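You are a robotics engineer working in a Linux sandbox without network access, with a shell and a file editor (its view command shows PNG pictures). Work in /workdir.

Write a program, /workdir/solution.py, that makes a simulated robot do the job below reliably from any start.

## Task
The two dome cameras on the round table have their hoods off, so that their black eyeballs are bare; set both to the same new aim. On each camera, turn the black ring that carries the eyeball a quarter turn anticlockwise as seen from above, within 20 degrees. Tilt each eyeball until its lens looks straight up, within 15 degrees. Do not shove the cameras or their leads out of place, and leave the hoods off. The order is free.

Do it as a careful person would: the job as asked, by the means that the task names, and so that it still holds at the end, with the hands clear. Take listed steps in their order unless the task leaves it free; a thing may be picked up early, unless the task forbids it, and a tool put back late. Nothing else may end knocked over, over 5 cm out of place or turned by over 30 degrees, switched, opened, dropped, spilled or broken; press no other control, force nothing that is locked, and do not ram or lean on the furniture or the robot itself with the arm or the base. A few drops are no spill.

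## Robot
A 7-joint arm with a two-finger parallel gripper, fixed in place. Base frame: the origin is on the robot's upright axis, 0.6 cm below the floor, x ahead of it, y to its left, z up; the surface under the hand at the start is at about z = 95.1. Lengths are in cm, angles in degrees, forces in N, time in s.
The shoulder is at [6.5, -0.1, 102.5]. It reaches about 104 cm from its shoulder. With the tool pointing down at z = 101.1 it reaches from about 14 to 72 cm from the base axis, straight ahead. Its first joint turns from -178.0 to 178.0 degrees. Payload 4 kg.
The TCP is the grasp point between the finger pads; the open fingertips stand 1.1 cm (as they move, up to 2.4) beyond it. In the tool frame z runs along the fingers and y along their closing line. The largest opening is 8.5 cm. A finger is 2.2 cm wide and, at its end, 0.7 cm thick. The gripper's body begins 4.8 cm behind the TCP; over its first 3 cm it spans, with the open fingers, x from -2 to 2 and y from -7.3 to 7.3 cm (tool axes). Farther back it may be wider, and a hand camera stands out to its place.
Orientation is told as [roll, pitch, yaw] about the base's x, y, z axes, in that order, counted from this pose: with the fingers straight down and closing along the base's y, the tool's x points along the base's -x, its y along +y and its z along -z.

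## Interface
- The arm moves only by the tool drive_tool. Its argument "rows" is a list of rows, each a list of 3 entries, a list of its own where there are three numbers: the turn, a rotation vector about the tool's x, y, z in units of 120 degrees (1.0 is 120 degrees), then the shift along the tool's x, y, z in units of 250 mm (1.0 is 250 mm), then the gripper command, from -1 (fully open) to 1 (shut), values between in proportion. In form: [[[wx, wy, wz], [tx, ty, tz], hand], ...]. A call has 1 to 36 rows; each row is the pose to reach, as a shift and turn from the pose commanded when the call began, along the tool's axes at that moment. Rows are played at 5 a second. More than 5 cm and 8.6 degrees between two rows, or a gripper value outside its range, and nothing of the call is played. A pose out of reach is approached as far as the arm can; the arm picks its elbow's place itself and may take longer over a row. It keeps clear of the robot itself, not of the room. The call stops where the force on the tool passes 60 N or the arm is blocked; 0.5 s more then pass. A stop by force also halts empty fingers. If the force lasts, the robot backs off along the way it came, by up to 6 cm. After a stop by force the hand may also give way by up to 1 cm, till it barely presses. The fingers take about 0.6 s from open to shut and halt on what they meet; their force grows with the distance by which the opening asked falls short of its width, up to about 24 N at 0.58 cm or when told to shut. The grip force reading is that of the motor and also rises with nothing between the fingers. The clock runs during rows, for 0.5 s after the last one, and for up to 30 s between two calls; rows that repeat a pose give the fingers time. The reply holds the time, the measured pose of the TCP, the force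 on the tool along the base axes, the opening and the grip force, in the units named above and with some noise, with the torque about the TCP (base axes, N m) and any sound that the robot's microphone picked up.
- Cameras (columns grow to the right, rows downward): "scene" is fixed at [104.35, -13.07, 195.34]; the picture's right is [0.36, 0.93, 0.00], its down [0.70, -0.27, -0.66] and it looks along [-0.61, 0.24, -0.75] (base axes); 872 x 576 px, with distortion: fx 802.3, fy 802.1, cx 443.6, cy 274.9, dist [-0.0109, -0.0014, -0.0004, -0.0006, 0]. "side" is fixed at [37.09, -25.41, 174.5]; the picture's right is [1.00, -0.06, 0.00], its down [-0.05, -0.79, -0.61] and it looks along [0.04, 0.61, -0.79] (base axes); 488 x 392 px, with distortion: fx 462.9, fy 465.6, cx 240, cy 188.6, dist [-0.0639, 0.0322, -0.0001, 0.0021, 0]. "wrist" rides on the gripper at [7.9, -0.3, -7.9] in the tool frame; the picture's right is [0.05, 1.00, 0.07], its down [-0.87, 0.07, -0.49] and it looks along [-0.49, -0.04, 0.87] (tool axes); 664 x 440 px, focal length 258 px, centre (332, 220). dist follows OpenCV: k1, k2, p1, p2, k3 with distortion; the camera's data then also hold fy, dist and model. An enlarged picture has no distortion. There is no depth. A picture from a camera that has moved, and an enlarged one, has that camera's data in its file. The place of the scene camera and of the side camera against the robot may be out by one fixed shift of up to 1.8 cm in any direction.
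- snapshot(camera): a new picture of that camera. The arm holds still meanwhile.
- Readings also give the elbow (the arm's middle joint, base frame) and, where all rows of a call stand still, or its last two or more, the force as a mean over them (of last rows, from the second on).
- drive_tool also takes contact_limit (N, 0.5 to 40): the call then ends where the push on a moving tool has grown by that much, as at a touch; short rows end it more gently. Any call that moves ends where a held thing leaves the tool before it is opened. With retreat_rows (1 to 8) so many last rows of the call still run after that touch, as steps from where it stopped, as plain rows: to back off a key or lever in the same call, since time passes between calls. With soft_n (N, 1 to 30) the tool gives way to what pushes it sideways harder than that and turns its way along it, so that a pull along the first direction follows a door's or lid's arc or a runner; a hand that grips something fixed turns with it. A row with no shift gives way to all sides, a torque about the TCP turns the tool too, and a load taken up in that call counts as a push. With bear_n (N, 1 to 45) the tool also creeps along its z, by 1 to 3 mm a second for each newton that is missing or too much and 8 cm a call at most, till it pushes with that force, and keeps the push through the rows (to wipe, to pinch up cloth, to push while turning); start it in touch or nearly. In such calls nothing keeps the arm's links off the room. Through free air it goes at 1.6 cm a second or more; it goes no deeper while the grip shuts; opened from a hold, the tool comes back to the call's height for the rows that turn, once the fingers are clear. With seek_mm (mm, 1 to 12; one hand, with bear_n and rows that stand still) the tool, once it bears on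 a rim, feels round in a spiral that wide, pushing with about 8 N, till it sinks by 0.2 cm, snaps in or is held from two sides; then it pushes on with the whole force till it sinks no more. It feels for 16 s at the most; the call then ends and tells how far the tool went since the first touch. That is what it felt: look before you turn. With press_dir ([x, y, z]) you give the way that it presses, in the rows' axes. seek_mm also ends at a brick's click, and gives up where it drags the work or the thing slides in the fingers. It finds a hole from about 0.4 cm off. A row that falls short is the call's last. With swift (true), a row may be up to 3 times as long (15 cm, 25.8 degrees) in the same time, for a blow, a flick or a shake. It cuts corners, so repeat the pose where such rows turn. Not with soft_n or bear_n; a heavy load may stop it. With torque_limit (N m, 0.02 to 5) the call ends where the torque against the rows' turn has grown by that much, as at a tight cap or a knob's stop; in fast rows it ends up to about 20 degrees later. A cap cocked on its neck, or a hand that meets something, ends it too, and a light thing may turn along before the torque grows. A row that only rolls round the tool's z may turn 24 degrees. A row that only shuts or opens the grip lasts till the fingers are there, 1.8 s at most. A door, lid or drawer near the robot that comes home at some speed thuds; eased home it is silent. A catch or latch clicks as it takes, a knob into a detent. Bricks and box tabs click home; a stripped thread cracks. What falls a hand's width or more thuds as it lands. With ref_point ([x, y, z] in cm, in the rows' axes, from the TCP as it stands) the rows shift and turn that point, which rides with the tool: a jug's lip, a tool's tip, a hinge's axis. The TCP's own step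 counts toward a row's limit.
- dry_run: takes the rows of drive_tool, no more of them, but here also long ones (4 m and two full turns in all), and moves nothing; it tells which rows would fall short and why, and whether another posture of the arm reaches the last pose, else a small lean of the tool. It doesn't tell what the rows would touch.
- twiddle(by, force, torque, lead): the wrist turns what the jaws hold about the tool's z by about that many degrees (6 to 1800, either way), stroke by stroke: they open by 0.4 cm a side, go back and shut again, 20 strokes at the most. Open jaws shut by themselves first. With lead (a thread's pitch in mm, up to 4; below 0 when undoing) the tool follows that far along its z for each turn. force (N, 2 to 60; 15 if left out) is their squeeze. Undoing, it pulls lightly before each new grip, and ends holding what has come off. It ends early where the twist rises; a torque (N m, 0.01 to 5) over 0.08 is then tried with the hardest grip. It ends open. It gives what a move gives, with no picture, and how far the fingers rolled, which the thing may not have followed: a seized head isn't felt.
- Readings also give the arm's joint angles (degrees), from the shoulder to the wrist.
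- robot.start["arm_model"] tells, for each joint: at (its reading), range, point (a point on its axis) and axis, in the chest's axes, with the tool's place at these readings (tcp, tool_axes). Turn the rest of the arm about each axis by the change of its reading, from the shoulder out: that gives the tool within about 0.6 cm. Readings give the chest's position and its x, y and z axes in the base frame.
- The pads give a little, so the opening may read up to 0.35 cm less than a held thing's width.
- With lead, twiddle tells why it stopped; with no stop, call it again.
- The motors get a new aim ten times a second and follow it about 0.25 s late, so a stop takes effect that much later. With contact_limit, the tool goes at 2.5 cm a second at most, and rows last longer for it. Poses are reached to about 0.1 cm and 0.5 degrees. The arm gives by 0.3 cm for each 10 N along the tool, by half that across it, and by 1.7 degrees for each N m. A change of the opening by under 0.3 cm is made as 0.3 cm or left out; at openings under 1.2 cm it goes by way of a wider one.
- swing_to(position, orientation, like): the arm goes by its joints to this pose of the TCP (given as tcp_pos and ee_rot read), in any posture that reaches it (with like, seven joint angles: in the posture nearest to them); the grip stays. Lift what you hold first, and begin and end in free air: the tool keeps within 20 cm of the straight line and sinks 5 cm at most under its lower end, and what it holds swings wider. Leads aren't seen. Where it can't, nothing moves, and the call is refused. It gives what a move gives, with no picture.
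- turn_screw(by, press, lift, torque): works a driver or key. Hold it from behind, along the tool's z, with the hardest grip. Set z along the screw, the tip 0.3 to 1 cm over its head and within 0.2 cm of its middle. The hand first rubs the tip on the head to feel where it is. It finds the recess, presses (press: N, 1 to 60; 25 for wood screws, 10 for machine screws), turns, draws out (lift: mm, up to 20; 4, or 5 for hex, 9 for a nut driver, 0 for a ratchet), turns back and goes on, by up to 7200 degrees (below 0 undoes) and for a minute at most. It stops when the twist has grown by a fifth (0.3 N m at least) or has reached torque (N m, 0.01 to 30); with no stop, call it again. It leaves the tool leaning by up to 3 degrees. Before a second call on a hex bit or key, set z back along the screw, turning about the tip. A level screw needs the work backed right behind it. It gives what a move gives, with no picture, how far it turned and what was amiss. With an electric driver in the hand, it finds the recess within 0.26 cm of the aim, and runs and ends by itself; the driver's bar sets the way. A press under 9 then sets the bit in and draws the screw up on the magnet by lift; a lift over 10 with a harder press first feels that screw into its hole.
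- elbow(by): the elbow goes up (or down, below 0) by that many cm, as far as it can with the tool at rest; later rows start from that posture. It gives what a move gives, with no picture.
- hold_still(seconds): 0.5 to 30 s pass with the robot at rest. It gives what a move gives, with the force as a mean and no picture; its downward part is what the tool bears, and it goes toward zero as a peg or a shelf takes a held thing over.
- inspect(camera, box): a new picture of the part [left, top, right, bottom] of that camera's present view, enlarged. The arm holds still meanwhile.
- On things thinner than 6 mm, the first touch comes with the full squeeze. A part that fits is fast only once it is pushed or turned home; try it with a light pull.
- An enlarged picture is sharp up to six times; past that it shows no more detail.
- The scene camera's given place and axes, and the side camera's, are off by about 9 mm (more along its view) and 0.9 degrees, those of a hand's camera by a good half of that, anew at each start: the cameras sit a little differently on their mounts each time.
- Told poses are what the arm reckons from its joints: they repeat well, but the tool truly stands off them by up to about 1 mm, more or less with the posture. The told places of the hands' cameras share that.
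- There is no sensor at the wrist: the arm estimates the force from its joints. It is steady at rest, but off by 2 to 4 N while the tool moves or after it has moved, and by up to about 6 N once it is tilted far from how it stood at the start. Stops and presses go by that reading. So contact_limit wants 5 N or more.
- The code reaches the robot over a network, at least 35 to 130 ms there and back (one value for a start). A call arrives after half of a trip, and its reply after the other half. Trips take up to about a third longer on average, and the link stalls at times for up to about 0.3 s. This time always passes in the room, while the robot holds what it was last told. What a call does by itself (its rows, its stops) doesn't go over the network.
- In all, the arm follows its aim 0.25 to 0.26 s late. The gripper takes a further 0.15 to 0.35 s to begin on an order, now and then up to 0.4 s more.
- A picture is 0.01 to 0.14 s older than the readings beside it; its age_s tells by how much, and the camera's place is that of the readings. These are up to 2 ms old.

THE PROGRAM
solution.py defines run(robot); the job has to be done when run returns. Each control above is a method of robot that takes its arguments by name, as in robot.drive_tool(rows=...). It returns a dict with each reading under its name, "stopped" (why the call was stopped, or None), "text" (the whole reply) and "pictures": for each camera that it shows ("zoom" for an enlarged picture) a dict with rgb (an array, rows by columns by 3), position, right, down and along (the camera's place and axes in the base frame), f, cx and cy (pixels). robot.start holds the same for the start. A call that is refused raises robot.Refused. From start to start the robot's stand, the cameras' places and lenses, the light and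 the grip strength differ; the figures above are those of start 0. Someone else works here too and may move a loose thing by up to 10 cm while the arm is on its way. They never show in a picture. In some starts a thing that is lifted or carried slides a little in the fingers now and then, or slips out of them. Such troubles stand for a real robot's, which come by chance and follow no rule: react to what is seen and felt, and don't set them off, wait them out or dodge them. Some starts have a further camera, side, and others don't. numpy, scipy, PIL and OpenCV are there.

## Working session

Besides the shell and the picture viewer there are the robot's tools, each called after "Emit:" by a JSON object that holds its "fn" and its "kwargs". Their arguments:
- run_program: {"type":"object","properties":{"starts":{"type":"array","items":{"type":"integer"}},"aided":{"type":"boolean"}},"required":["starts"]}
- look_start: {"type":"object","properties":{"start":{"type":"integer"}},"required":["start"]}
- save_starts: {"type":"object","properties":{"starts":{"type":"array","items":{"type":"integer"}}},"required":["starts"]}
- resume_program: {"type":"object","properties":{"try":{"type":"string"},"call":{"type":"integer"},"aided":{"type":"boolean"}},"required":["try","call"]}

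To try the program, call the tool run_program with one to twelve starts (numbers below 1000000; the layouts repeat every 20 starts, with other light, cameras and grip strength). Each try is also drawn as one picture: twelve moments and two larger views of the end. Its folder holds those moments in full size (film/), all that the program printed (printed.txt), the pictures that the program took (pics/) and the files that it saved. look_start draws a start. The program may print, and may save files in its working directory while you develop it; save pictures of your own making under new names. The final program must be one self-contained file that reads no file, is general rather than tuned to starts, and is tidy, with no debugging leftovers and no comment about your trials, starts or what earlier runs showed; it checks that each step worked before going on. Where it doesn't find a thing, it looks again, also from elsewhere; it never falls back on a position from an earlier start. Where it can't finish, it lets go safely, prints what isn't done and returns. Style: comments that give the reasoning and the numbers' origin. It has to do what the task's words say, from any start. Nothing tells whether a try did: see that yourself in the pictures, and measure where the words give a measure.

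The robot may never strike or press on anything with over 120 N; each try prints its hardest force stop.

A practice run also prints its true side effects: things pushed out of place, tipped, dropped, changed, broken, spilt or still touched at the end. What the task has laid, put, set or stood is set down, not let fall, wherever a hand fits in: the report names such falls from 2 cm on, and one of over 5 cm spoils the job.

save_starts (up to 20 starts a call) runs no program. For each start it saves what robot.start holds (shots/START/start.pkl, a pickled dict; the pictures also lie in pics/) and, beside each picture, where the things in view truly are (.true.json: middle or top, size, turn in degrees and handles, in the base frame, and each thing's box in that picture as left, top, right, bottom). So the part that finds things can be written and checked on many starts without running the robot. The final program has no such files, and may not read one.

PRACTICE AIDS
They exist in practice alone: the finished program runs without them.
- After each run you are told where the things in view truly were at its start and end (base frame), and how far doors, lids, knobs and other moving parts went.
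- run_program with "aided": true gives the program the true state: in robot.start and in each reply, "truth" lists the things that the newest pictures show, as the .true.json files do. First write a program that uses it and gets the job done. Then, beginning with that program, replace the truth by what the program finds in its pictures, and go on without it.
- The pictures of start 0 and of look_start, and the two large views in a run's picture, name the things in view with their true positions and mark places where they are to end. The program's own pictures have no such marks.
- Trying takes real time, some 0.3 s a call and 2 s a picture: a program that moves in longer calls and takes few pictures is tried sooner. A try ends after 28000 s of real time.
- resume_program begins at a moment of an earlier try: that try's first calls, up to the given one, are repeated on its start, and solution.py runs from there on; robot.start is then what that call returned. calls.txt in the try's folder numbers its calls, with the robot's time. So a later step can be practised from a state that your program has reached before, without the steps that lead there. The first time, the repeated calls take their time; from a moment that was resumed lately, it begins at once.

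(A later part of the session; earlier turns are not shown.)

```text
truly, parts that move: second dome camera eyeball turns from 0 (shut) to 75 (open) degrees: 40 at the start, 3.3 to 40 on the way, 3.6 at the end; second dome camera pan ring turns from -175 (shut) to 175 (open) degrees: 0 at the start, 0 to 89.4 on the way, 89.3 at the end; first dome camera eyeball turns from 0 (shut) to 75 (open) degrees: 40 at the start, 3.5 to 40 on the way, 3.9 at the end; first dome camera pan ring turns from -175 (shut) to 175 (open) degrees: 0 at the start, 0 to 89.6 on the way, 89.2 at the end; second dome camera lens barrel turns from -175 (shut) to 175 (open) degrees: 112 at the start, 112 to 112 on the way, 112 at the end; first dome camera lens barrel turns from -175 (shut) to 175 (open) degrees: 83.3 at the start, 83.3 to 83.3 on the way, 83.3 at the end; second dome camera reset button slides from 0 (shut) to 1 (open) mm: -0 at the start, -0 to -0 on the way, -0 at the end; first dome camera reset button slides from 0 (shut) to 1 (open) mm: -0 at the start, -0 to -0 on the way, -0 at the end
Done: dome camera at (36, 17), ring turned by 88 degrees, lens 2 degrees from straight up.
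Done: dome camera at (56, 9), ring turned by 90 degrees, lens 4 degrees from straight up.

start 32353: the program ran to its end; ended at 180 s after 92 calls; force stops 0; side effects: none; picture: runs/021_start32353/film.png
truly, at the start (base frame, cm): second dome camera eyeball middle [32.8, 23.9, 99.6], turned to 40.0 degrees (shut 0.0, open 75.0); second dome camera pan ring middle [32.8, 23.9, 96.6], turned to 0.0 degrees (shut -175.0, open 175.0); first dome camera eyeball middle [52.7, 17.6, 99.6], turned to 40.0 degrees (shut 0.0, open 75.0); first dome camera pan ring middle [52.7, 17.6, 96.6], turned to 0.0 degrees (shut -175.0, open 175.0); second dome camera lens barrel middle [32.8, 25.6, 101.7], turned to 40.6 degrees (shut -175.0, open 175.0); first dome camera lens barrel middle [52.7, 19.3, 101.7], turned to -116.0 degrees (shut -175.0, open 175.0); second camera network socket middle [41.4, 16.9, 95.8], turned 151.0 degrees; second dome camera middle [32.8, 23.9, 95.5], turned -179.0 degrees; second camera power socket middle [39.8, 13.0, 95.2], turned 111.0 degrees; second camera network tail middle [35.6, 13.5, 95.5]; second camera power tail middle [33.8, 11.9, 95.2]; first dome camera middle [52.7, 17.6, 95.5], turned -179.0 degrees; first dome camera reset button middle [56.8, 18.0, 96.1], slid to -0.0 (shut 0.0, open 0.1); second camera lead splitter middle [27.9, 13.1, 95.2], turned 76.0 degrees; second camera lead middle [23.1, 21.3, 95.0]; drill template middle [39.7, 40.6, 94.7], its own corners [[44.6, 48.1, 94.8], [31.8, 44.9, 94.7], [34.8, 33.1, 94.7], [47.6, 36.3, 94.7]], 100% lying open
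truly, at the end (base frame, cm): second dome camera eyeball middle [32.9, 23.8, 99.6], turned to 1.1 degrees (shut 0.0, open 75.0); second dome camera pan ring middle [32.9, 23.8, 96.6], turned to 89.8 degrees (shut -175.0, open 175.0); first dome camera eyeball middle [52.7, 17.6, 99.6], turned to 3.3 degrees (shut 0.0, open 75.0); first dome camera pan ring middle [52.7, 17.6, 96.6], turned to 90.4 degrees (shut -175.0, open 175.0); first dome camera lens barrel middle [52.6, 17.6, 102.3], turned to -116.0 degrees (shut -175.0, open 175.0); second dome camera lens barrel middle [32.8, 23.8, 102.3], turned to 40.6 degrees (shut -175.0, open 175.0); second camera network socket middle [41.4, 16.9, 95.8], turned 151.0 degrees; first dome camera middle [52.7, 17.6, 95.5], turned -179.0 degrees; first dome camera reset button middle [56.8, 18.1, 96.1], slid to -0.0 (shut 0.0, open 0.1); second camera power socket middle [39.8, 13.0, 95.2], turned 111.0 degrees; second camera network tail middle [35.6, 13.5, 95.5]; second dome camera middle [32.9, 23.8, 95.5], turned -179.0 degrees; second camera power tail middle [33.8, 11.9, 95.2]; first camera network socket middle [57.6, 34.6, 95.7], turned -87.0 degrees; first camera power socket middle [60.5, 32.3, 95.2], turned -85.0 degrees; second camera lead splitter middle [27.9, 13.1, 95.2], turned 76.0 degrees
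truly, parts that move: second dome camera eyeball turns from 0 (shut) to 75 (open) degrees: 40 at the start, 0.9 to 40 on the way, 1.1 at the end; second dome camera pan ring turns from -175 (shut) to 175 (open) degrees: 0 at the start, -0.2 to 89.8 on the way, 89.8 at the end; first dome camera eyeball turns from 0 (shut) to 75 (open) degrees: 40 at the start, 3.3 to 40.1 on the way, 3.3 at the end; first dome camera pan ring turns from -175 (shut) to 175 (open) degrees: 0 at the start, 0 to 90.4 on the way, 90.4 at the end; second dome camera lens barrel turns from -175 (shut) to 175 (open) degrees: 40.6 at the start, 40.6 to 40.6 on the way, 40.6 at the end; first dome camera lens barrel turns from -175 (shut) to 175 (open) degrees: -116 at the start, -116 to -116 on the way, -116 at the end; first dome camera reset button slides from 0 (shut) to 1 (open) mm: -0 at the start, -0 to -0 on the way, -0 at the end; second dome camera reset button slides from 0 (shut) to 1 (open) mm: -0 at the start, -0 to -0 on the way, -0 at the end
Done: dome camera at (33, 24), ring turned by 90 degrees, lens 1 degrees from straight up.
Done: dome camera at (53, 18), ring turned by 90 degrees, lens 4 degrees from straight up.

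start 32454: the program ran to its end; ended at 171 s after 92 calls; force stops 0; side effects: none; picture: runs/021_start32454/film.png
truly, at the start (base frame, cm): second dome camera eyeball middle [37.1, 20.5, 98.7], turned to 40.0 degrees (shut 0.0, open 75.0); second dome camera pan ring middle [37.1, 20.5, 95.6], turned to 0.0 degrees (shut -175.0, open 175.0); first dome camera eyeball middle [57.1, 14.2, 98.7], turned to 40.0 degrees (shut 0.0, open 75.0); first dome camera pan ring middle [57.1, 14.2, 95.6], turned to 0.0 degrees (shut -175.0, open 175.0); quick start guide middle [22.4, 38.9, 93.8], its own corners [[25.3, 44.4, 93.8], [17.9, 43.2, 93.8], [19.4, 33.5, 93.8], [26.9, 34.7, 93.8]], 100% lying open; second dome camera lens barrel middle [37.1, 22.2, 100.7], turned to -61.1 degrees (shut -175.0, open 175.0); star key middle [31.7, 39.8, 93.9], turned -86.0 degrees; second camera lead middle [27.5, 17.8, 94.0]; second dome camera reset button middle [38.8, 24.2, 95.1], slid to -0.0 (shut 0.0, open 0.1); second dome camera middle [37.1, 20.5, 94.5], turned -179.0 degrees; drill template middle [43.9, 37.2, 93.8], its own corners [[48.8, 44.8, 93.8], [36.0, 41.5, 93.8], [39.1, 29.7, 93.8], [51.8, 33.0, 93.8]], 100% lying open; second dome camera hood middle [36.3, 56.1, 97.6], turned 127.0 degrees; second camera lead splitter middle [32.3, 9.7, 94.2], turned 76.0 degrees; second camera network socket middle [44.7, 17.4, 94.8], turned 168.0 degrees; second camera network tail middle [40.0, 11.3, 94.3]; second camera power tail middle [38.2, 8.5, 94.2]
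truly, at the end (base frame, cm): second dome camera eyeball middle [37.2, 20.5, 98.7], turned to 2.6 degrees (shut 0.0, open 75.0); second dome camera pan ring middle [37.2, 20.5, 95.6], turned to 89.6 degrees (shut -175.0, open 175.0); first dome camera eyeball middle [57.2, 14.1, 98.7], turned to 2.3 degrees (shut 0.0, open 75.0); first dome camera pan ring middle [57.2, 14.1, 95.6], turned to 89.0 degrees (shut -175.0, open 175.0); first dome camera lens barrel middle [57.1, 14.1, 101.4], turned to -0.0 degrees (shut -175.0, open 175.0); second dome camera lens barrel middle [37.1, 20.5, 101.4], turned to -61.1 degrees (shut -175.0, open 175.0); second camera network socket middle [44.7, 17.4, 94.8], turned 168.0 degrees; second camera power socket middle [44.1, 9.6, 94.2], turned 111.0 degrees; first dome camera middle [57.2, 14.1, 94.5], turned -178.0 degrees; second camera network tail middle [40.0, 11.3, 94.3]; second dome camera reset button middle [38.8, 24.2, 95.1], slid to -0.0 (shut 0.0, open 0.1); first dome camera reset button middle [61.3, 14.6, 95.1], slid to -0.0 (shut 0.0, open 0.1); second dome camera middle [37.2, 20.5, 94.5], turned -178.0 degrees; second camera power tail middle [38.2, 8.5, 94.2]; second camera lead splitter middle [32.3, 9.7, 94.2], turned 76.0 degrees; first camera network socket middle [61.9, 31.3, 94.8], turned -87.0 degrees
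truly, parts that move: second dome camera eyeball turns from 0 (shut) to 75 (open) degrees: 40 at the start, 2.5 to 40 on the way, 2.6 at the end; second dome camera pan ring turns from -175 (shut) to 175 (open) degrees: 0 at the start, 0 to 89.6 on the way, 89.6 at the end; first dome camera eyeball turns from 0 (shut) to 75 (open) degrees: 40 at the start, 2.3 to 40 on the way, 2.3 at the end; first dome camera pan ring turns from -175 (shut) to 175 (open) degrees: 0 at the start, 0 to 89 on the way, 89 at the end; second dome camera lens barrel turns from -175 (shut) to 175 (open) degrees: -61.1 at the start, -61.1 to -61.1 on the way, -61.1 at the end; second dome camera reset button slides from 0 (shut) to 1 (open) mm: -0 at the start, -0 to -0 on the way, -0 at the end; first dome camera lens barrel turns from -175 (shut) to 175 (open) degrees: -0 at the start, -0 to -0 on the way, -0 at the end; first dome camera reset button slides from 0 (shut) to 1 (open) mm: -0 at the start, -0 to -0 on the way, -0 at the end
Done: dome camera at (37, 20), ring turned by 89 degrees, lens 2 degrees from straight up.
Done: dome camera at (57, 14), ring turned by 90 degrees, lens 2 degrees from straight up.

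start 32555: the program ran to its end; ended at 174 s after 88 calls; force stops 0; side effects: none; picture: runs/021_start32555/film.png
truly, at the start (base frame, cm): second dome camera eyeball middle [31.2, 23.0, 98.8], turned to 40.0 degrees (shut 0.0, open 75.0); second dome camera pan ring middle [31.2, 23.0, 95.7], turned to 0.0 degrees (shut -175.0, open 175.0); first dome camera eyeball middle [51.6, 18.2, 98.8], turned to 40.0 degrees (shut 0.0, open 75.0); first dome camera pan ring middle [51.6, 18.2, 95.7], turned to 0.0 degrees (shut -175.0, open 175.0); second dome camera lens barrel middle [31.1, 24.7, 100.8], turned to -73.0 degrees (shut -175.0, open 175.0); first dome camera lens barrel middle [51.4, 19.9, 100.8], turned to -93.5 degrees (shut -175.0, open 175.0); second camera network socket middle [37.4, 19.3, 94.9], turned 116.0 degrees; second dome camera reset button middle [32.6, 26.9, 95.2], slid to -0.0 (shut 0.0, open 0.1); second dome camera middle [31.2, 23.0, 94.6], turned -174.0 degrees; second camera power socket middle [38.6, 12.4, 94.4], turned 118.0 degrees; second camera network tail middle [33.1, 13.8, 94.4]; first dome camera middle [51.6, 18.2, 94.6], turned -174.0 degrees; second camera power tail middle [33.0, 10.7, 94.3]; second camera lead splitter middle [27.0, 11.6, 94.4], turned 78.0 degrees; drill template middle [36.8, 40.2, 93.9], its own corners [[41.1, 48.1, 93.9], [28.6, 43.9, 93.9], [32.5, 32.3, 93.9], [45.0, 36.5, 93.9]], 100% lying open; second camera lead middle [21.8, 19.6, 94.2]
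truly, at the end (base frame, cm): second dome camera eyeball middle [31.2, 23.1, 98.8], turned to 1.2 degrees (shut 0.0, open 75.0); second dome camera pan ring middle [31.2, 23.1, 95.7], turned to 90.0 degrees (shut -175.0, open 175.0); first dome camera eyeball middle [51.5, 18.3, 98.8], turned to 1.7 degrees (shut 0.0, open 75.0); first dome camera pan ring middle [51.5, 18.3, 95.7], turned to 89.6 degrees (shut -175.0, open 175.0); first dome camera lens barrel middle [51.5, 18.3, 101.5], turned to -93.5 degrees (shut -175.0, open 175.0); second dome camera lens barrel middle [31.2, 23.1, 101.5], turned to -73.0 degrees (shut -175.0, open 175.0); first dome camera middle [51.5, 18.3, 94.6], turned -176.0 degrees; second camera network socket middle [37.4, 19.3, 94.9], turned 117.0 degrees; second camera power socket middle [38.6, 12.4, 94.4], turned 118.0 degrees; second dome camera reset button middle [32.6, 26.9, 95.3], slid to -0.0 (shut 0.0, open 0.1); second camera network tail middle [33.1, 13.8, 94.4]; second dome camera middle [31.2, 23.1, 94.6], turned -174.0 degrees; second camera power tail middle [33.0, 10.7, 94.3]; first camera network socket middle [55.1, 35.6, 94.9], turned -82.0 degrees; first camera power socket middle [58.3, 33.6, 94.4], turned -80.0 degrees; first camera lead middle [64.9, 23.7, 94.2]
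truly, parts that move: second dome camera eyeball turns from 0 (shut) to 75 (open) degrees: 40 at the start, 0.9 to 40 on the way, 1.2 at the end; second dome camera pan ring turns from -175 (shut) to 175 (open) degrees: 0 at the start, 0 to 90 on the way, 90 at the end; first dome camera eyeball turns from 0 (shut) to 75 (open) degrees: 40 at the start, 1.5 to 40 on the way, 1.7 at the end; first dome camera pan ring turns from -175 (shut) to 175 (open) degrees: 0 at the start, 0 to 89.6 on the way, 89.6 at the end; second dome camera lens barrel turns from -175 (shut) to 175 (open) degrees: -73 at the start, -73 to -73 on the way, -73 at the end; first dome camera lens barrel turns from -175 (shut) to 175 (open) degrees: -93.5 at the start, -93.5 to -93.5 on the way, -93.5 at the end; second dome camera reset button slides from 0 (shut) to 1 (open) mm: -0 at the start, -0 to -0 on the way, -0 at the end; first dome camera reset button slides from 0 (shut) to 1 (open) mm: -0 at the start, -0 to -0 on the way, -0 at the end
Done: dome camera at (31, 23), ring turned by 90 degrees, lens 1 degrees from straight up.
Done: dome camera at (51, 18), ring turned by 90 degrees, lens 1 degrees from straight up.

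start 32656: the program ran to its end; ended at 173 s after 95 calls; force stops 0; side effects: none; picture: runs/021_start32656/film.png
truly, at the start (base frame, cm): second dome camera eyeball middle [36.3, 18.2, 99.8], turned to 40.0 degrees (shut 0.0, open 75.0); second dome camera pan ring middle [36.3, 18.2, 96.8], turned to 0.0 degrees (shut -175.0, open 175.0); first dome camera eyeball middle [56.0, 11.3, 99.8], turned to 40.0 degrees (shut 0.0, open 75.0); first dome camera pan ring middle [56.0, 11.3, 96.8], turned to 0.0 degrees (shut -175.0, open 175.0); quick start guide middle [22.2, 37.2, 95.0], its own corners [[25.4, 42.6, 94.9], [17.8, 41.6, 94.9], [19.1, 31.9, 94.9], [26.6, 32.8, 94.9]], 100% lying open; second dome camera lens barrel middle [36.3, 20.0, 101.9], turned to 160.5 degrees (shut -175.0, open 175.0); star key middle [33.9, 35.5, 95.1], turned -68.0 degrees; second dome camera hood middle [29.5, 49.7, 98.7], turned 128.0 degrees; second camera lead middle [26.5, 16.0, 95.2]; second dome camera middle [36.3, 18.2, 95.7], turned 179.0 degrees; drill template middle [43.7, 34.8, 94.9], its own corners [[48.8, 42.1, 94.9], [35.9, 39.3, 94.9], [38.5, 27.4, 94.9], [51.4, 30.2, 94.9]], 100% lying open; second camera lead splitter middle [31.1, 7.6, 95.4], turned 74.0 degrees; second camera network socket middle [42.4, 11.4, 95.9], turned 175.0 degrees; second camera power tail middle [36.9, 6.2, 95.3]; second camera network tail middle [38.7, 7.1, 95.6]; second camera power socket middle [42.9, 7.1, 95.4], turned 109.0 degrees
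truly, at the end (base frame, cm): second dome camera eyeball middle [36.3, 18.2, 99.8], turned to 3.3 degrees (shut 0.0, open 75.0); second dome camera pan ring middle [36.3, 18.2, 96.8], turned to 89.9 degrees (shut -175.0, open 175.0); first dome camera eyeball middle [56.1, 11.1, 99.8], turned to 2.9 degrees (shut 0.0, open 75.0); first dome camera pan ring middle [56.1, 11.1, 96.8], turned to 88.9 degrees (shut -175.0, open 175.0); first dome camera lens barrel middle [55.9, 11.1, 102.5], turned to 119.5 degrees (shut -175.0, open 175.0); second dome camera lens barrel middle [36.1, 18.2, 102.5], turned to 160.5 degrees (shut -175.0, open 175.0); second camera network socket middle [42.4, 11.4, 95.9], turned 175.0 degrees; first dome camera middle [56.1, 11.1, 95.7], turned 180.0 degrees; second camera power socket middle [42.9, 7.1, 95.4], turned 109.0 degrees; second camera network tail middle [38.7, 7.1, 95.6]; second dome camera reset button middle [38.0, 21.9, 96.3], slid to -0.0 (shut 0.0, open 0.1); second dome camera middle [36.3, 18.2, 95.7], turned 180.0 degrees; second camera power tail middle [36.9, 6.2, 95.3]; first camera network socket middle [61.4, 28.2, 95.9], turned -89.0 degrees; second camera lead splitter middle [31.1, 7.6, 95.4], turned 74.0 degrees; first camera power socket middle [64.2, 25.8, 95.4], turned -87.0 degrees
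truly, parts that move: second dome camera eyeball turns from 0 (shut) to 75 (open) degrees: 40 at the start, 2.9 to 40 on the way, 3.3 at the end; second dome camera pan ring turns from -175 (shut) to 175 (open) degrees: 0 at the start, 0 to 89.9 on the way, 89.9 at the end; first dome camera eyeball turns from 0 (shut) to 75 (open) degrees: 40 at the start, 2.9 to 40 on the way, 2.9 at the end; first dome camera pan ring turns from -175 (shut) to 175 (open) degrees: 0 at the start, -0.1 to 89.7 on the way, 88.9 at the end; second dome camera lens barrel turns from -175 (shut) to 175 (open) degrees: 160.5 at the start, 160.5 to 160.5 on the way, 160.5 at the end; second dome camera reset button slides from 0 (shut) to 1 (open) mm: -0 at the start, -0 to -0 on the way, -0 at the end; second dome camera second hood screw turns from 0 (shut) to 1260 (open) degrees: 0 at the start, 0 to 0 on the way, 0 at the end; first dome camera lens barrel turns from -175 (shut) to 175 (open) degrees: 119.5 at the start, 119.5 to 119.5 on the way, 119.5 at the end
Done: dome camera at (36, 18), ring turned by 89 degrees, lens 2 degrees from straight up.
Done: dome camera at (56, 11), ring turned by 90 degrees, lens 4 degrees from straight up.

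start 32757: the program ran to its end; ended at 174 s after 89 calls; force stops 0; side effects: none; picture: runs/021_start32757/film.png
truly, at the start (base frame, cm): second dome camera eyeball middle [41.3, 9.7, 98.5], turned to 40.0 degrees (shut 0.0, open 75.0); second dome camera pan ring middle [41.3, 9.7, 95.5], turned to 0.0 degrees (shut -175.0, open 175.0); first dome camera eyeball middle [60.1, 0.7, 98.5], turned to 40.0 degrees (shut 0.0, open 75.0); first dome camera pan ring middle [60.1, 0.7, 95.5], turned to 0.0 degrees (shut -175.0, open 175.0); second dome camera lens barrel middle [41.5, 11.4, 100.6], turned to 114.5 degrees (shut -175.0, open 175.0); second dome camera middle [41.3, 9.7, 94.4], turned 173.0 degrees; star key middle [38.5, 24.9, 93.8], turned -101.0 degrees; drill template middle [50.4, 25.3, 93.6], its own corners [[56.3, 32.1, 93.6], [43.2, 30.7, 93.6], [44.5, 18.6, 93.6], [57.6, 20.0, 93.6]], 100% lying open; second camera lead middle [31.3, 8.5, 93.9]; quick start guide middle [29.3, 30.1, 93.7], its own corners [[33.0, 35.1, 93.6], [25.5, 34.9, 93.6], [25.6, 25.1, 93.6], [33.2, 25.3, 93.6]], 100% lying open; first dome camera lens barrel middle [60.3, 2.4, 100.6], turned to 134.8 degrees (shut -175.0, open 175.0); second camera network socket middle [50.8, 0.8, 94.7], turned 93.0 degrees; second camera network tail middle [42.9, -0.8, 94.2]; second camera lead splitter middle [34.9, -0.3, 94.1], turned 68.0 degrees; gland bag middle [62.8, 25.0, 94.8]; cable gland middle [62.5, 25.0, 94.7], turned 61.0 degrees
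truly, at the end (base frame, cm): second dome camera eyeball middle [41.3, 9.7, 98.5], turned to 1.3 degrees (shut 0.0, open 75.0); second dome camera pan ring middle [41.3, 9.7, 95.5], turned to 90.3 degrees (shut -175.0, open 175.0); first dome camera eyeball middle [60.1, 0.7, 98.5], turned to 3.1 degrees (shut 0.0, open 75.0); first dome camera pan ring middle [60.1, 0.7, 95.5], turned to 89.5 degrees (shut -175.0, open 175.0); first dome camera lens barrel middle [60.0, 0.8, 101.2], turned to 134.8 degrees (shut -175.0, open 175.0); second dome camera lens barrel middle [41.2, 9.7, 101.2], turned to 114.5 degrees (shut -175.0, open 175.0); second camera network socket middle [50.8, 0.8, 94.7], turned 93.0 degrees; second camera power socket middle [46.4, -2.1, 94.0], turned 103.0 degrees; second camera network tail middle [42.9, -0.8, 94.2]; first dome camera middle [60.1, 0.7, 94.4], turned 173.0 degrees; second dome camera middle [41.3, 9.7, 94.4], turned 173.0 degrees; second camera power tail middle [40.6, -2.3, 94.0]; second camera lead splitter middle [34.9, -0.3, 94.1], turned 68.0 degrees; first camera network socket middle [67.3, 16.9, 94.6], turned -95.0 degrees; second camera lead middle [31.3, 8.5, 93.9]; first camera power socket middle [70.1, 14.2, 94.0], turned -93.0 degrees
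truly, parts that move: second dome camera eyeball turns from 0 (shut) to 75 (open) degrees: 40 at the start, 1 to 40 on the way, 1.3 at the end; second dome camera pan ring turns from -175 (shut) to 175 (open) degrees: 0 at the start, 0 to 90.3 on the way, 90.3 at the end; first dome camera eyeball turns from 0 (shut) to 75 (open) degrees: 40 at the start, 2.2 to 40 on the way, 3.1 at the end; first dome camera pan ring turns from -175 (shut) to 175 (open) degrees: 0 at the start, 0 to 89.5 on the way, 89.5 at the end; second dome camera lens barrel turns from -175 (shut) to 175 (open) degrees: 114.5 at the start, 114.5 to 114.5 on the way, 114.5 at the end; first dome camera lens barrel turns from -175 (shut) to 175 (open) degrees: 134.8 at the start, 134.8 to 134.8 on the way, 134.8 at the end; second dome camera reset button slides from 0 (shut) to 1 (open) mm: -0 at the start, -0 to -0 on the way, -0 at the end; first dome camera reset button slides from 0 (shut) to 1 (open) mm: -0 at the start, -0 to -0 on the way, -0 at the end
Done: dome camera at (41, 10), ring turned by 90 degrees, lens 1 degrees from straight up.
Done: dome camera at (60, 1), ring turned by 90 degrees, lens 3 degrees from straight up.

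start 32858: the program ran to its end; ended at 192 s after 108 calls; force stops 0; side effects: none; picture: runs/021_start32858/film.png
truly, at the start (base frame, cm): second dome camera eyeball middle [31.6, 24.2, 100.2], turned to 40.0 degrees (shut 0.0, open 75.0); second dome camera pan ring middle [31.6, 24.2, 97.2], turned to 0.0 degrees (shut -175.0, open 175.0); first dome camera eyeball middle [52.0, 19.6, 100.2], turned to 40.0 degrees (shut 0.0, open 75.0); first dome camera pan ring middle [52.0, 19.6, 97.2], turned to 0.0 degrees (shut -175.0, open 175.0); second dome camera lens barrel middle [31.4, 25.9, 102.3], turned to -44.0 degrees (shut -175.0, open 175.0); second dome camera middle [31.6, 24.2, 96.1], turned -174.0 degrees; second camera lead middle [22.2, 20.8, 95.6]; second camera network tail middle [35.4, 13.1, 96.2]; second camera lead splitter middle [27.6, 13.1, 95.8], turned 80.0 degrees; second camera network socket middle [40.4, 17.7, 96.4], turned 157.0 degrees; second camera power tail middle [33.6, 12.3, 95.7]; second camera power socket middle [39.3, 13.9, 95.8], turned 116.0 degrees; first dome camera lens barrel middle [51.8, 21.3, 102.3], turned to 13.8 degrees (shut -175.0, open 175.0); drill template middle [37.1, 41.5, 95.3], its own corners [[41.3, 49.4, 95.4], [28.9, 45.1, 95.3], [32.8, 33.6, 95.3], [45.3, 37.8, 95.3]], 100% lying open; first dome camera middle [52.0, 19.6, 96.1], turned -174.0 degrees; star key middle [24.3, 42.6, 95.5], turned -70.0 degrees
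truly, at the end (base frame, cm): second dome camera eyeball middle [31.6, 24.2, 100.2], turned to 2.9 degrees (shut 0.0, open 75.0); second dome camera pan ring middle [31.6, 24.2, 97.2], turned to 89.2 degrees (shut -175.0, open 175.0); first dome camera eyeball middle [52.0, 19.6, 100.2], turned to 3.6 degrees (shut 0.0, open 75.0); first dome camera pan ring middle [52.0, 19.6, 97.2], turned to 90.0 degrees (shut -175.0, open 175.0); first dome camera lens barrel middle [51.8, 19.6, 102.9], turned to 13.8 degrees (shut -175.0, open 175.0); second dome camera lens barrel middle [31.5, 24.2, 102.9], turned to -44.0 degrees (shut -175.0, open 175.0); second camera network socket middle [40.4, 17.7, 96.4], turned 157.0 degrees; first dome camera middle [52.0, 19.6, 96.1], turned -174.0 degrees; second camera power socket middle [39.3, 13.9, 95.8], turned 116.0 degrees; second dome camera reset button middle [33.0, 28.1, 96.7], slid to -0.0 (shut 0.0, open 0.1); second camera network tail middle [35.4, 13.1, 96.2]; second dome camera middle [31.6, 24.2, 96.1], turned -174.0 degrees; second camera power tail middle [33.6, 12.3, 95.7]; first camera network socket middle [55.4, 37.0, 96.3], turned -82.0 degrees; first camera power socket middle [58.6, 35.0, 95.8], turned -80.0 degrees; second camera lead splitter middle [27.6, 13.1, 95.8], turned 80.0 degrees
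truly, parts that move: second dome camera eyeball turns from 0 (shut) to 75 (open) degrees: 40 at the start, 2.9 to 40.2 on the way, 2.9 at the end; second dome camera pan ring turns from -175 (shut) to 175 (open) degrees: 0 at the start, 0 to 89.2 on the way, 89.2 at the end; first dome camera eyeball turns from 0 (shut) to 75 (open) degrees: 40 at the start, 3.3 to 40.1 on the way, 3.6 at the end; first dome camera pan ring turns from -175 (shut) to 175 (open) degrees: 0 at the start, 0 to 90 on the way, 90 at the end; second dome camera lens barrel turns from -175 (shut) to 175 (open) degrees: -44 at the start, -44 to -44 on the way, -44 at the end; first dome camera lens barrel turns from -175 (shut) to 175 (open) degrees: 13.8 at the start, 13.8 to 13.8 on the way, 13.8 at the end; second dome camera reset button slides from 0 (shut) to 1 (open) mm: -0 at the start, -0 to -0 on the way, -0 at the end; first dome camera reset button slides from 0 (shut) to 1 (open) mm: -0 at the start, -0 to -0 on the way, -0 at the end
Done: dome camera at (32, 24), ring turned by 90 degrees, lens 1 degrees from straight up.
Done: dome camera at (52, 20), ring turned by 90 degrees, lens 4 degrees from straight up.

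start 32959: the program ran to its end; ended at 170 s after 88 calls; force stops 0; side effects: none; picture: runs/021_start32959/film.png
truly, at the start (base frame, cm): second dome camera eyeball middle [33.6, 25.3, 99.7], turned to 40.0 degrees (shut 0.0, open 75.0); second dome camera pan ring middle [33.6, 25.3, 96.6], turned to 0.0 degrees (shut -175.0, open 175.0); first dome camera eyeball middle [54.0, 20.7, 99.7], turned to 40.0 degrees (shut 0.0, open 75.0); first dome camera pan ring middle [54.0, 20.7, 96.6], turned to 0.0 degrees (shut -175.0, open 175.0); second dome camera lens barrel middle [33.4, 27.0, 101.7], turned to 155.5 degrees (shut -175.0, open 175.0); second camera network tail middle [37.4, 15.1, 95.5]; second camera power tail middle [35.7, 13.3, 95.2]; second camera lead splitter middle [29.8, 14.1, 95.3], turned 81.0 degrees; second camera power socket middle [41.3, 14.9, 95.3], turned 117.0 degrees; second camera network socket middle [44.0, 19.2, 95.8], turned 133.0 degrees; first dome camera lens barrel middle [53.8, 22.5, 101.7], turned to -123.6 degrees (shut -175.0, open 175.0); second dome camera middle [33.6, 25.3, 95.5], turned -174.0 degrees; second camera lead middle [24.2, 21.8, 95.0]; second dome camera reset button middle [34.9, 29.1, 96.1], slid to -0.0 (shut 0.0, open 0.1); first dome camera middle [54.0, 20.7, 95.5], turned -174.0 degrees; drill template middle [39.0, 42.5, 94.8], its own corners [[43.2, 50.5, 94.8], [30.7, 46.1, 94.8], [34.8, 34.6, 94.8], [47.2, 38.9, 94.8]], 100% lying open
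truly, at the end (base frame, cm): second dome camera eyeball middle [33.6, 25.3, 99.7], turned to 2.6 degrees (shut 0.0, open 75.0); second dome camera pan ring middle [33.6, 25.3, 96.6], turned to 89.7 degrees (shut -175.0, open 175.0); first dome camera eyeball middle [54.0, 20.8, 99.7], turned to 2.9 degrees (shut 0.0, open 75.0); first dome camera pan ring middle [54.0, 20.8, 96.6], turned to 89.3 degrees (shut -175.0, open 175.0); first dome camera lens barrel middle [53.9, 20.7, 102.4], turned to -123.6 degrees (shut -175.0, open 175.0); second dome camera lens barrel middle [33.5, 25.2, 102.4], turned to 155.5 degrees (shut -175.0, open 175.0); second camera network socket middle [44.0, 19.2, 95.8], turned 133.0 degrees; second camera power socket middle [41.3, 14.9, 95.3], turned 117.0 degrees; first dome camera middle [54.0, 20.8, 95.5], turned -173.0 degrees; second camera network tail middle [37.4, 15.1, 95.5]; second dome camera reset button middle [35.0, 29.1, 96.1], slid to -0.0 (shut 0.0, open 0.1); second dome camera middle [33.6, 25.3, 95.5], turned -174.0 degrees; second camera power tail middle [35.7, 13.3, 95.2]; second camera lead splitter middle [29.8, 14.1, 95.3], turned 80.0 degrees; first camera network socket middle [57.4, 38.2, 95.8], turned -82.0 degrees; first camera power socket middle [60.6, 36.2, 95.3], turned -80.0 degrees
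truly, parts that move: second dome camera eyeball turns from 0 (shut) to 75 (open) degrees: 40 at the start, 2.6 to 40 on the way, 2.6 at the end; second dome camera pan ring turns from -175 (shut) to 175 (open) degrees: 0 at the start, 0 to 89.7 on the way, 89.7 at the end; first dome camera eyeball turns from 0 (shut) to 75 (open) degrees: 40 at the start, 2.9 to 40.1 on the way, 2.9 at the end; first dome camera pan ring turns from -175 (shut) to 175 (open) degrees: 0 at the start, -0.2 to 89.3 on the way, 89.3 at the end; second dome camera lens barrel turns from -175 (shut) to 175 (open) degrees: 155.5 at the start, 155.5 to 155.5 on the way, 155.5 at the end; first dome camera lens barrel turns from -175 (shut) to 175 (open) degrees: -123.6 at the start, -123.6 to -123.6 on the way, -123.6 at the end; second dome camera reset button slides from 0 (shut) to 1 (open) mm: -0 at the start, -0 to -0 on the way, -0 at the end; first dome camera reset button slides from 0 (shut) to 1 (open) mm: -0 at the start, -0 to -0 on the way, -0 at the end
Done: dome camera at (34, 25), ring turned by 90 degrees, lens 1 degrees from straight up.
Done: dome camera at (54, 21), ring turned by 90 degrees, lens 4 degrees from straight up.
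```

```bash
cd /workdir && for d in runs/020_start31040 runs/020_start31747 runs/021_start32858 runs/021_start32959; do echo "== $d"; cat $d/printed.txt; cut -c1-150 $d/calls.txt | grep -v "dry_run" | head -120; done | cut -c1-130 | head -330
```

```text
== runs/020_start31040
Done: dome camera at (41, 19), ring turned by 90 degrees, lens 1 degrees from straight up.
Done: dome camera at (60, 11), ring turned by 90 degrees, lens 1 degrees from straight up.
1 0.1 s snapshot
2 0.2 s inspect
3 0.4 s inspect
4 8.8 s swing_to
5 11.7 s drive_tool
6 11.7 s inspect
7 14.0 s drive_tool
8 14.1 s inspect
9 19.1 s drive_tool
10 20.5 s drive_tool
11 20.5 s inspect
12 25.5 s drive_tool
13 25.6 s inspect
14 27.7 s drive_tool
15 27.7 s inspect
16 31.1 s drive_tool
18 32.7 s drive_tool
19 32.7 s inspect
20 36.4 s drive_tool
21 38.0 s drive_tool
22 40.0 s drive_tool
23 43.8 s drive_tool
24 45.3 s drive_tool
25 47.3 s drive_tool
26 51.0 s drive_tool
27 51.1 s inspect
28 53.9 s drive_tool
29 53.9 s inspect
30 55.9 s drive_tool
31 55.9 s inspect
32 58.5 s drive_tool
34 60.1 s drive_tool
35 60.1 s inspect
36 63.4 s drive_tool
37 64.7 s drive_tool
38 67.0 s drive_tool
39 68.1 s drive_tool
40 68.9 s drive_tool
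41 70.2 s drive_tool
42 72.1 s drive_tool
43 77.0 s drive_tool
44 79.0 s drive_tool
45 80.5 s drive_tool
46 82.1 s drive_tool
47 84.8 s drive_tool
48 84.9 s inspect
49 86.4 s drive_tool
50 86.5 s inspect
51 88.1 s drive_tool
52 88.1 s inspect
53 90.4 s drive_tool
54 97.7 s swing_to
55 99.2 s drive_tool
56 99.3 s inspect
57 103.0 s drive_tool
58 103.0 s inspect
59 108.1 s drive_tool
60 109.5 s drive_tool
61 109.5 s inspect
62 113.2 s drive_tool
63 113.3 s inspect
64 117.7 s drive_tool
65 117.7 s inspect
66 120.6 s drive_tool
67 120.7 s inspect
68 122.6 s drive_tool
69 122.7 s inspect
70 125.6 s drive_tool
72 126.6 s drive_tool
73 126.6 s inspect
74 130.5 s drive_tool
75 131.8 s drive_tool
76 133.4 s drive_tool
77 137.1 s drive_tool
78 138.5 s drive_tool
79 140.4 s drive_tool
80 144.2 s drive_tool
81 144.3 s inspect
82 147.0 s drive_tool
83 147.1 s inspect
84 149.0 s drive_tool
85 149.1 s inspect
86 152.0 s drive_tool
88 153.0 s drive_tool
89 153.1 s inspect
90 156.3 s drive_tool
91 157.9 s drive_tool
92 159.9 s drive_tool
93 161.1 s drive_tool
94 161.9 s drive_tool
95 163.3 s drive_tool
96 165.0 s drive_tool
97 170.0 s drive_tool
98 171.9 s drive_tool
99 173.5 s drive_tool
100 175.0 s drive_tool
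101 180.0 s drive_tool
102 181.7 s drive_tool
103 181.8 s inspect
104 184.3 s drive_tool
== runs/020_start31747
Done: dome camera at (33, 19), ring turned by 89 degrees, lens 4 degrees from straight up.
Done: dome camera at (53, 12), ring turned by 90 degrees, lens 4 degrees from straight up.
1 0.1 s snapshot
2 0.4 s inspect
3 0.7 s inspect
4 1.0 s inspect
5 1.2 s inspect
6 1.5 s snapshot
7 1.7 s inspect
8 8.4 s swing_to
9 11.2 s drive_tool
10 11.3 s inspect
11 13.7 s drive_tool
12 13.8 s inspect
13 19.0 s drive_tool
14 20.5 s drive_tool
15 20.6 s inspect
16 25.6 s drive_tool
17 25.7 s inspect
18 27.7 s drive_tool
19 27.9 s inspect
20 31.3 s drive_tool
22 33.0 s drive_tool
23 33.1 s inspect
24 36.9 s drive_tool
25 38.3 s drive_tool
26 40.5 s drive_tool
27 44.3 s drive_tool
28 45.9 s drive_tool
29 48.0 s drive_tool
30 52.0 s drive_tool
31 52.1 s inspect
32 55.5 s drive_tool
34 57.3 s drive_tool
35 57.5 s inspect
36 60.8 s drive_tool
37 62.2 s drive_tool
38 64.2 s drive_tool
39 65.6 s drive_tool
40 66.5 s drive_tool
41 72.3 s drive_tool
42 74.2 s drive_tool
43 75.4 s drive_tool
44 76.3 s drive_tool
45 82.1 s drive_tool
46 83.9 s drive_tool
47 85.4 s drive_tool
48 86.2 s drive_tool
49 87.4 s drive_tool
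50 89.3 s drive_tool
51 94.3 s drive_tool
52 96.3 s drive_tool
53 97.8 s drive_tool
54 99.4 s drive_tool
55 102.3 s drive_tool
56 102.4 s inspect
57 104.8 s drive_tool
58 112.6 s swing_to
59 114.1 s drive_tool
60 114.2 s inspect
61 118.0 s drive_tool
62 118.2 s inspect
63 123.3 s drive_tool
64 124.8 s drive_tool
65 124.9 s inspect
66 128.7 s drive_tool
67 128.8 s inspect
68 133.2 s drive_tool
69 133.4 s inspect
70 137.3 s drive_tool
72 138.7 s drive_tool
73 138.8 s inspect
74 142.5 s drive_tool
75 144.0 s drive_tool
76 146.1 s drive_tool
77 150.2 s drive_tool
78 151.6 s drive_tool
79 153.6 s drive_tool
80 157.8 s drive_tool
81 157.9 s inspect
82 161.8 s drive_tool
84 163.1 s drive_tool
85 163.2 s inspect
86 166.6 s drive_tool
87 168.1 s drive_tool
88 169.8 s drive_tool
89 171.3 s drive_tool
90 172.1 s drive_tool
91 178.0 s drive_tool
92 179.8 s drive_tool
93 181.3 s drive_tool
94 182.2 s drive_tool
95 188.0 s drive_tool
96 189.9 s drive_tool
97 191.3 s drive_tool
98 192.2 s drive_tool
99 198.0 s drive_tool
100 199.8 s drive_tool
101 204.9 s drive_tool
102 206.9 s drive_tool
103 208.4 s drive_tool
104 210.0 s drive_tool
105 215.2 s drive_tool
106 216.8 s drive_tool
107 216.9 s inspect
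108 219.6 s drive_tool
== runs/021_start32858
Done: dome camera at (32, 24), ring turned by 90 degrees, lens 1 degrees from straight up.
Done: dome camera at (52, 20), ring turned by 90 degrees, lens 4 degrees from straight up.
1 0.1 s snapshot
2 0.3 s inspect
3 0.5 s inspect
4 8.4 s swing_to
5 11.3 s drive_tool
6 11.4 s inspect
7 13.8 s drive_tool
8 13.9 s inspect
9 19.0 s drive_tool
10 20.6 s drive_tool
11 20.7 s inspect
12 25.7 s drive_tool
13 25.8 s inspect
14 27.8 s drive_tool
15 27.9 s inspect
16 30.7 s drive_tool
17 30.8 s inspect
18 32.8 s drive_tool
19 32.9 s inspect
20 35.4 s drive_tool
22 37.1 s drive_tool
23 37.2 s inspect
24 41.0 s drive_tool
25 42.4 s drive_tool
26 43.8 s drive_tool
27 47.6 s drive_tool
28 49.0 s drive_tool
29 51.0 s drive_tool
30 55.1 s drive_tool
31 55.3 s inspect
32 58.0 s drive_tool
33 58.2 s inspect
34 60.2 s drive_tool
35 60.3 s inspect
36 62.6 s drive_tool
38 64.4 s drive_tool
39 64.5 s inspect
40 67.9 s drive_tool
41 69.3 s drive_tool
42 70.7 s drive_tool
43 72.1 s drive_tool
44 72.9 s drive_tool
45 74.3 s drive_tool
46 76.1 s drive_tool
47 81.1 s drive_tool
48 83.1 s drive_tool
49 84.7 s drive_tool
50 86.3 s drive_tool
51 89.1 s drive_tool
52 89.2 s inspect
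53 91.0 s drive_tool
54 91.1 s inspect
55 92.9 s drive_tool
56 93.0 s inspect
57 95.4 s drive_tool
58 102.7 s swing_to
59 104.3 s drive_tool
60 104.4 s inspect
61 108.2 s drive_tool
62 108.2 s inspect
63 113.4 s drive_tool
64 114.8 s drive_tool
65 114.9 s inspect
66 118.7 s drive_tool
67 118.8 s inspect
68 123.2 s drive_tool
69 123.5 s inspect
70 126.3 s drive_tool
71 126.5 s inspect
72 128.4 s drive_tool
73 128.6 s inspect
74 131.7 s drive_tool
76 133.0 s drive_tool
77 133.1 s inspect
78 136.8 s drive_tool
79 138.5 s drive_tool
80 140.1 s drive_tool
81 144.0 s drive_tool
82 145.4 s drive_tool
83 147.4 s drive_tool
84 151.2 s drive_tool
85 151.3 s inspect
86 154.2 s drive_tool
87 154.3 s inspect
88 156.3 s drive_tool
89 156.4 s inspect
90 159.4 s drive_tool
92 160.8 s drive_tool
93 160.9 s inspect
94 164.2 s drive_tool
95 165.6 s drive_tool
96 167.2 s drive_tool
97 168.7 s drive_tool
98 169.5 s drive_tool
99 170.7 s drive_tool
100 172.5 s drive_tool
101 177.5 s drive_tool
102 179.7 s drive_tool
103 181.1 s drive_tool
104 182.7 s drive_tool
105 187.7 s drive_tool
106 189.4 s drive_tool
107 189.5 s inspect
108 192.2 s drive_tool
== runs/021_start32959
Done: dome camera at (34, 25), ring turned by 90 degrees, lens 1 degrees from straight up.
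Done: dome camera at (54, 21), ring turned by 90 degrees, lens 4 degrees from straight up.
1 0.1 s snapshot
2 0.2 s inspect
3 0.4 s inspect
4 9.2 s swing_to
5 12.0 s drive_tool
6 12.1 s inspect
7 14.4 s drive_tool
8 14.4 s inspect
9 19.6 s drive_tool
10 21.0 s drive_tool
```

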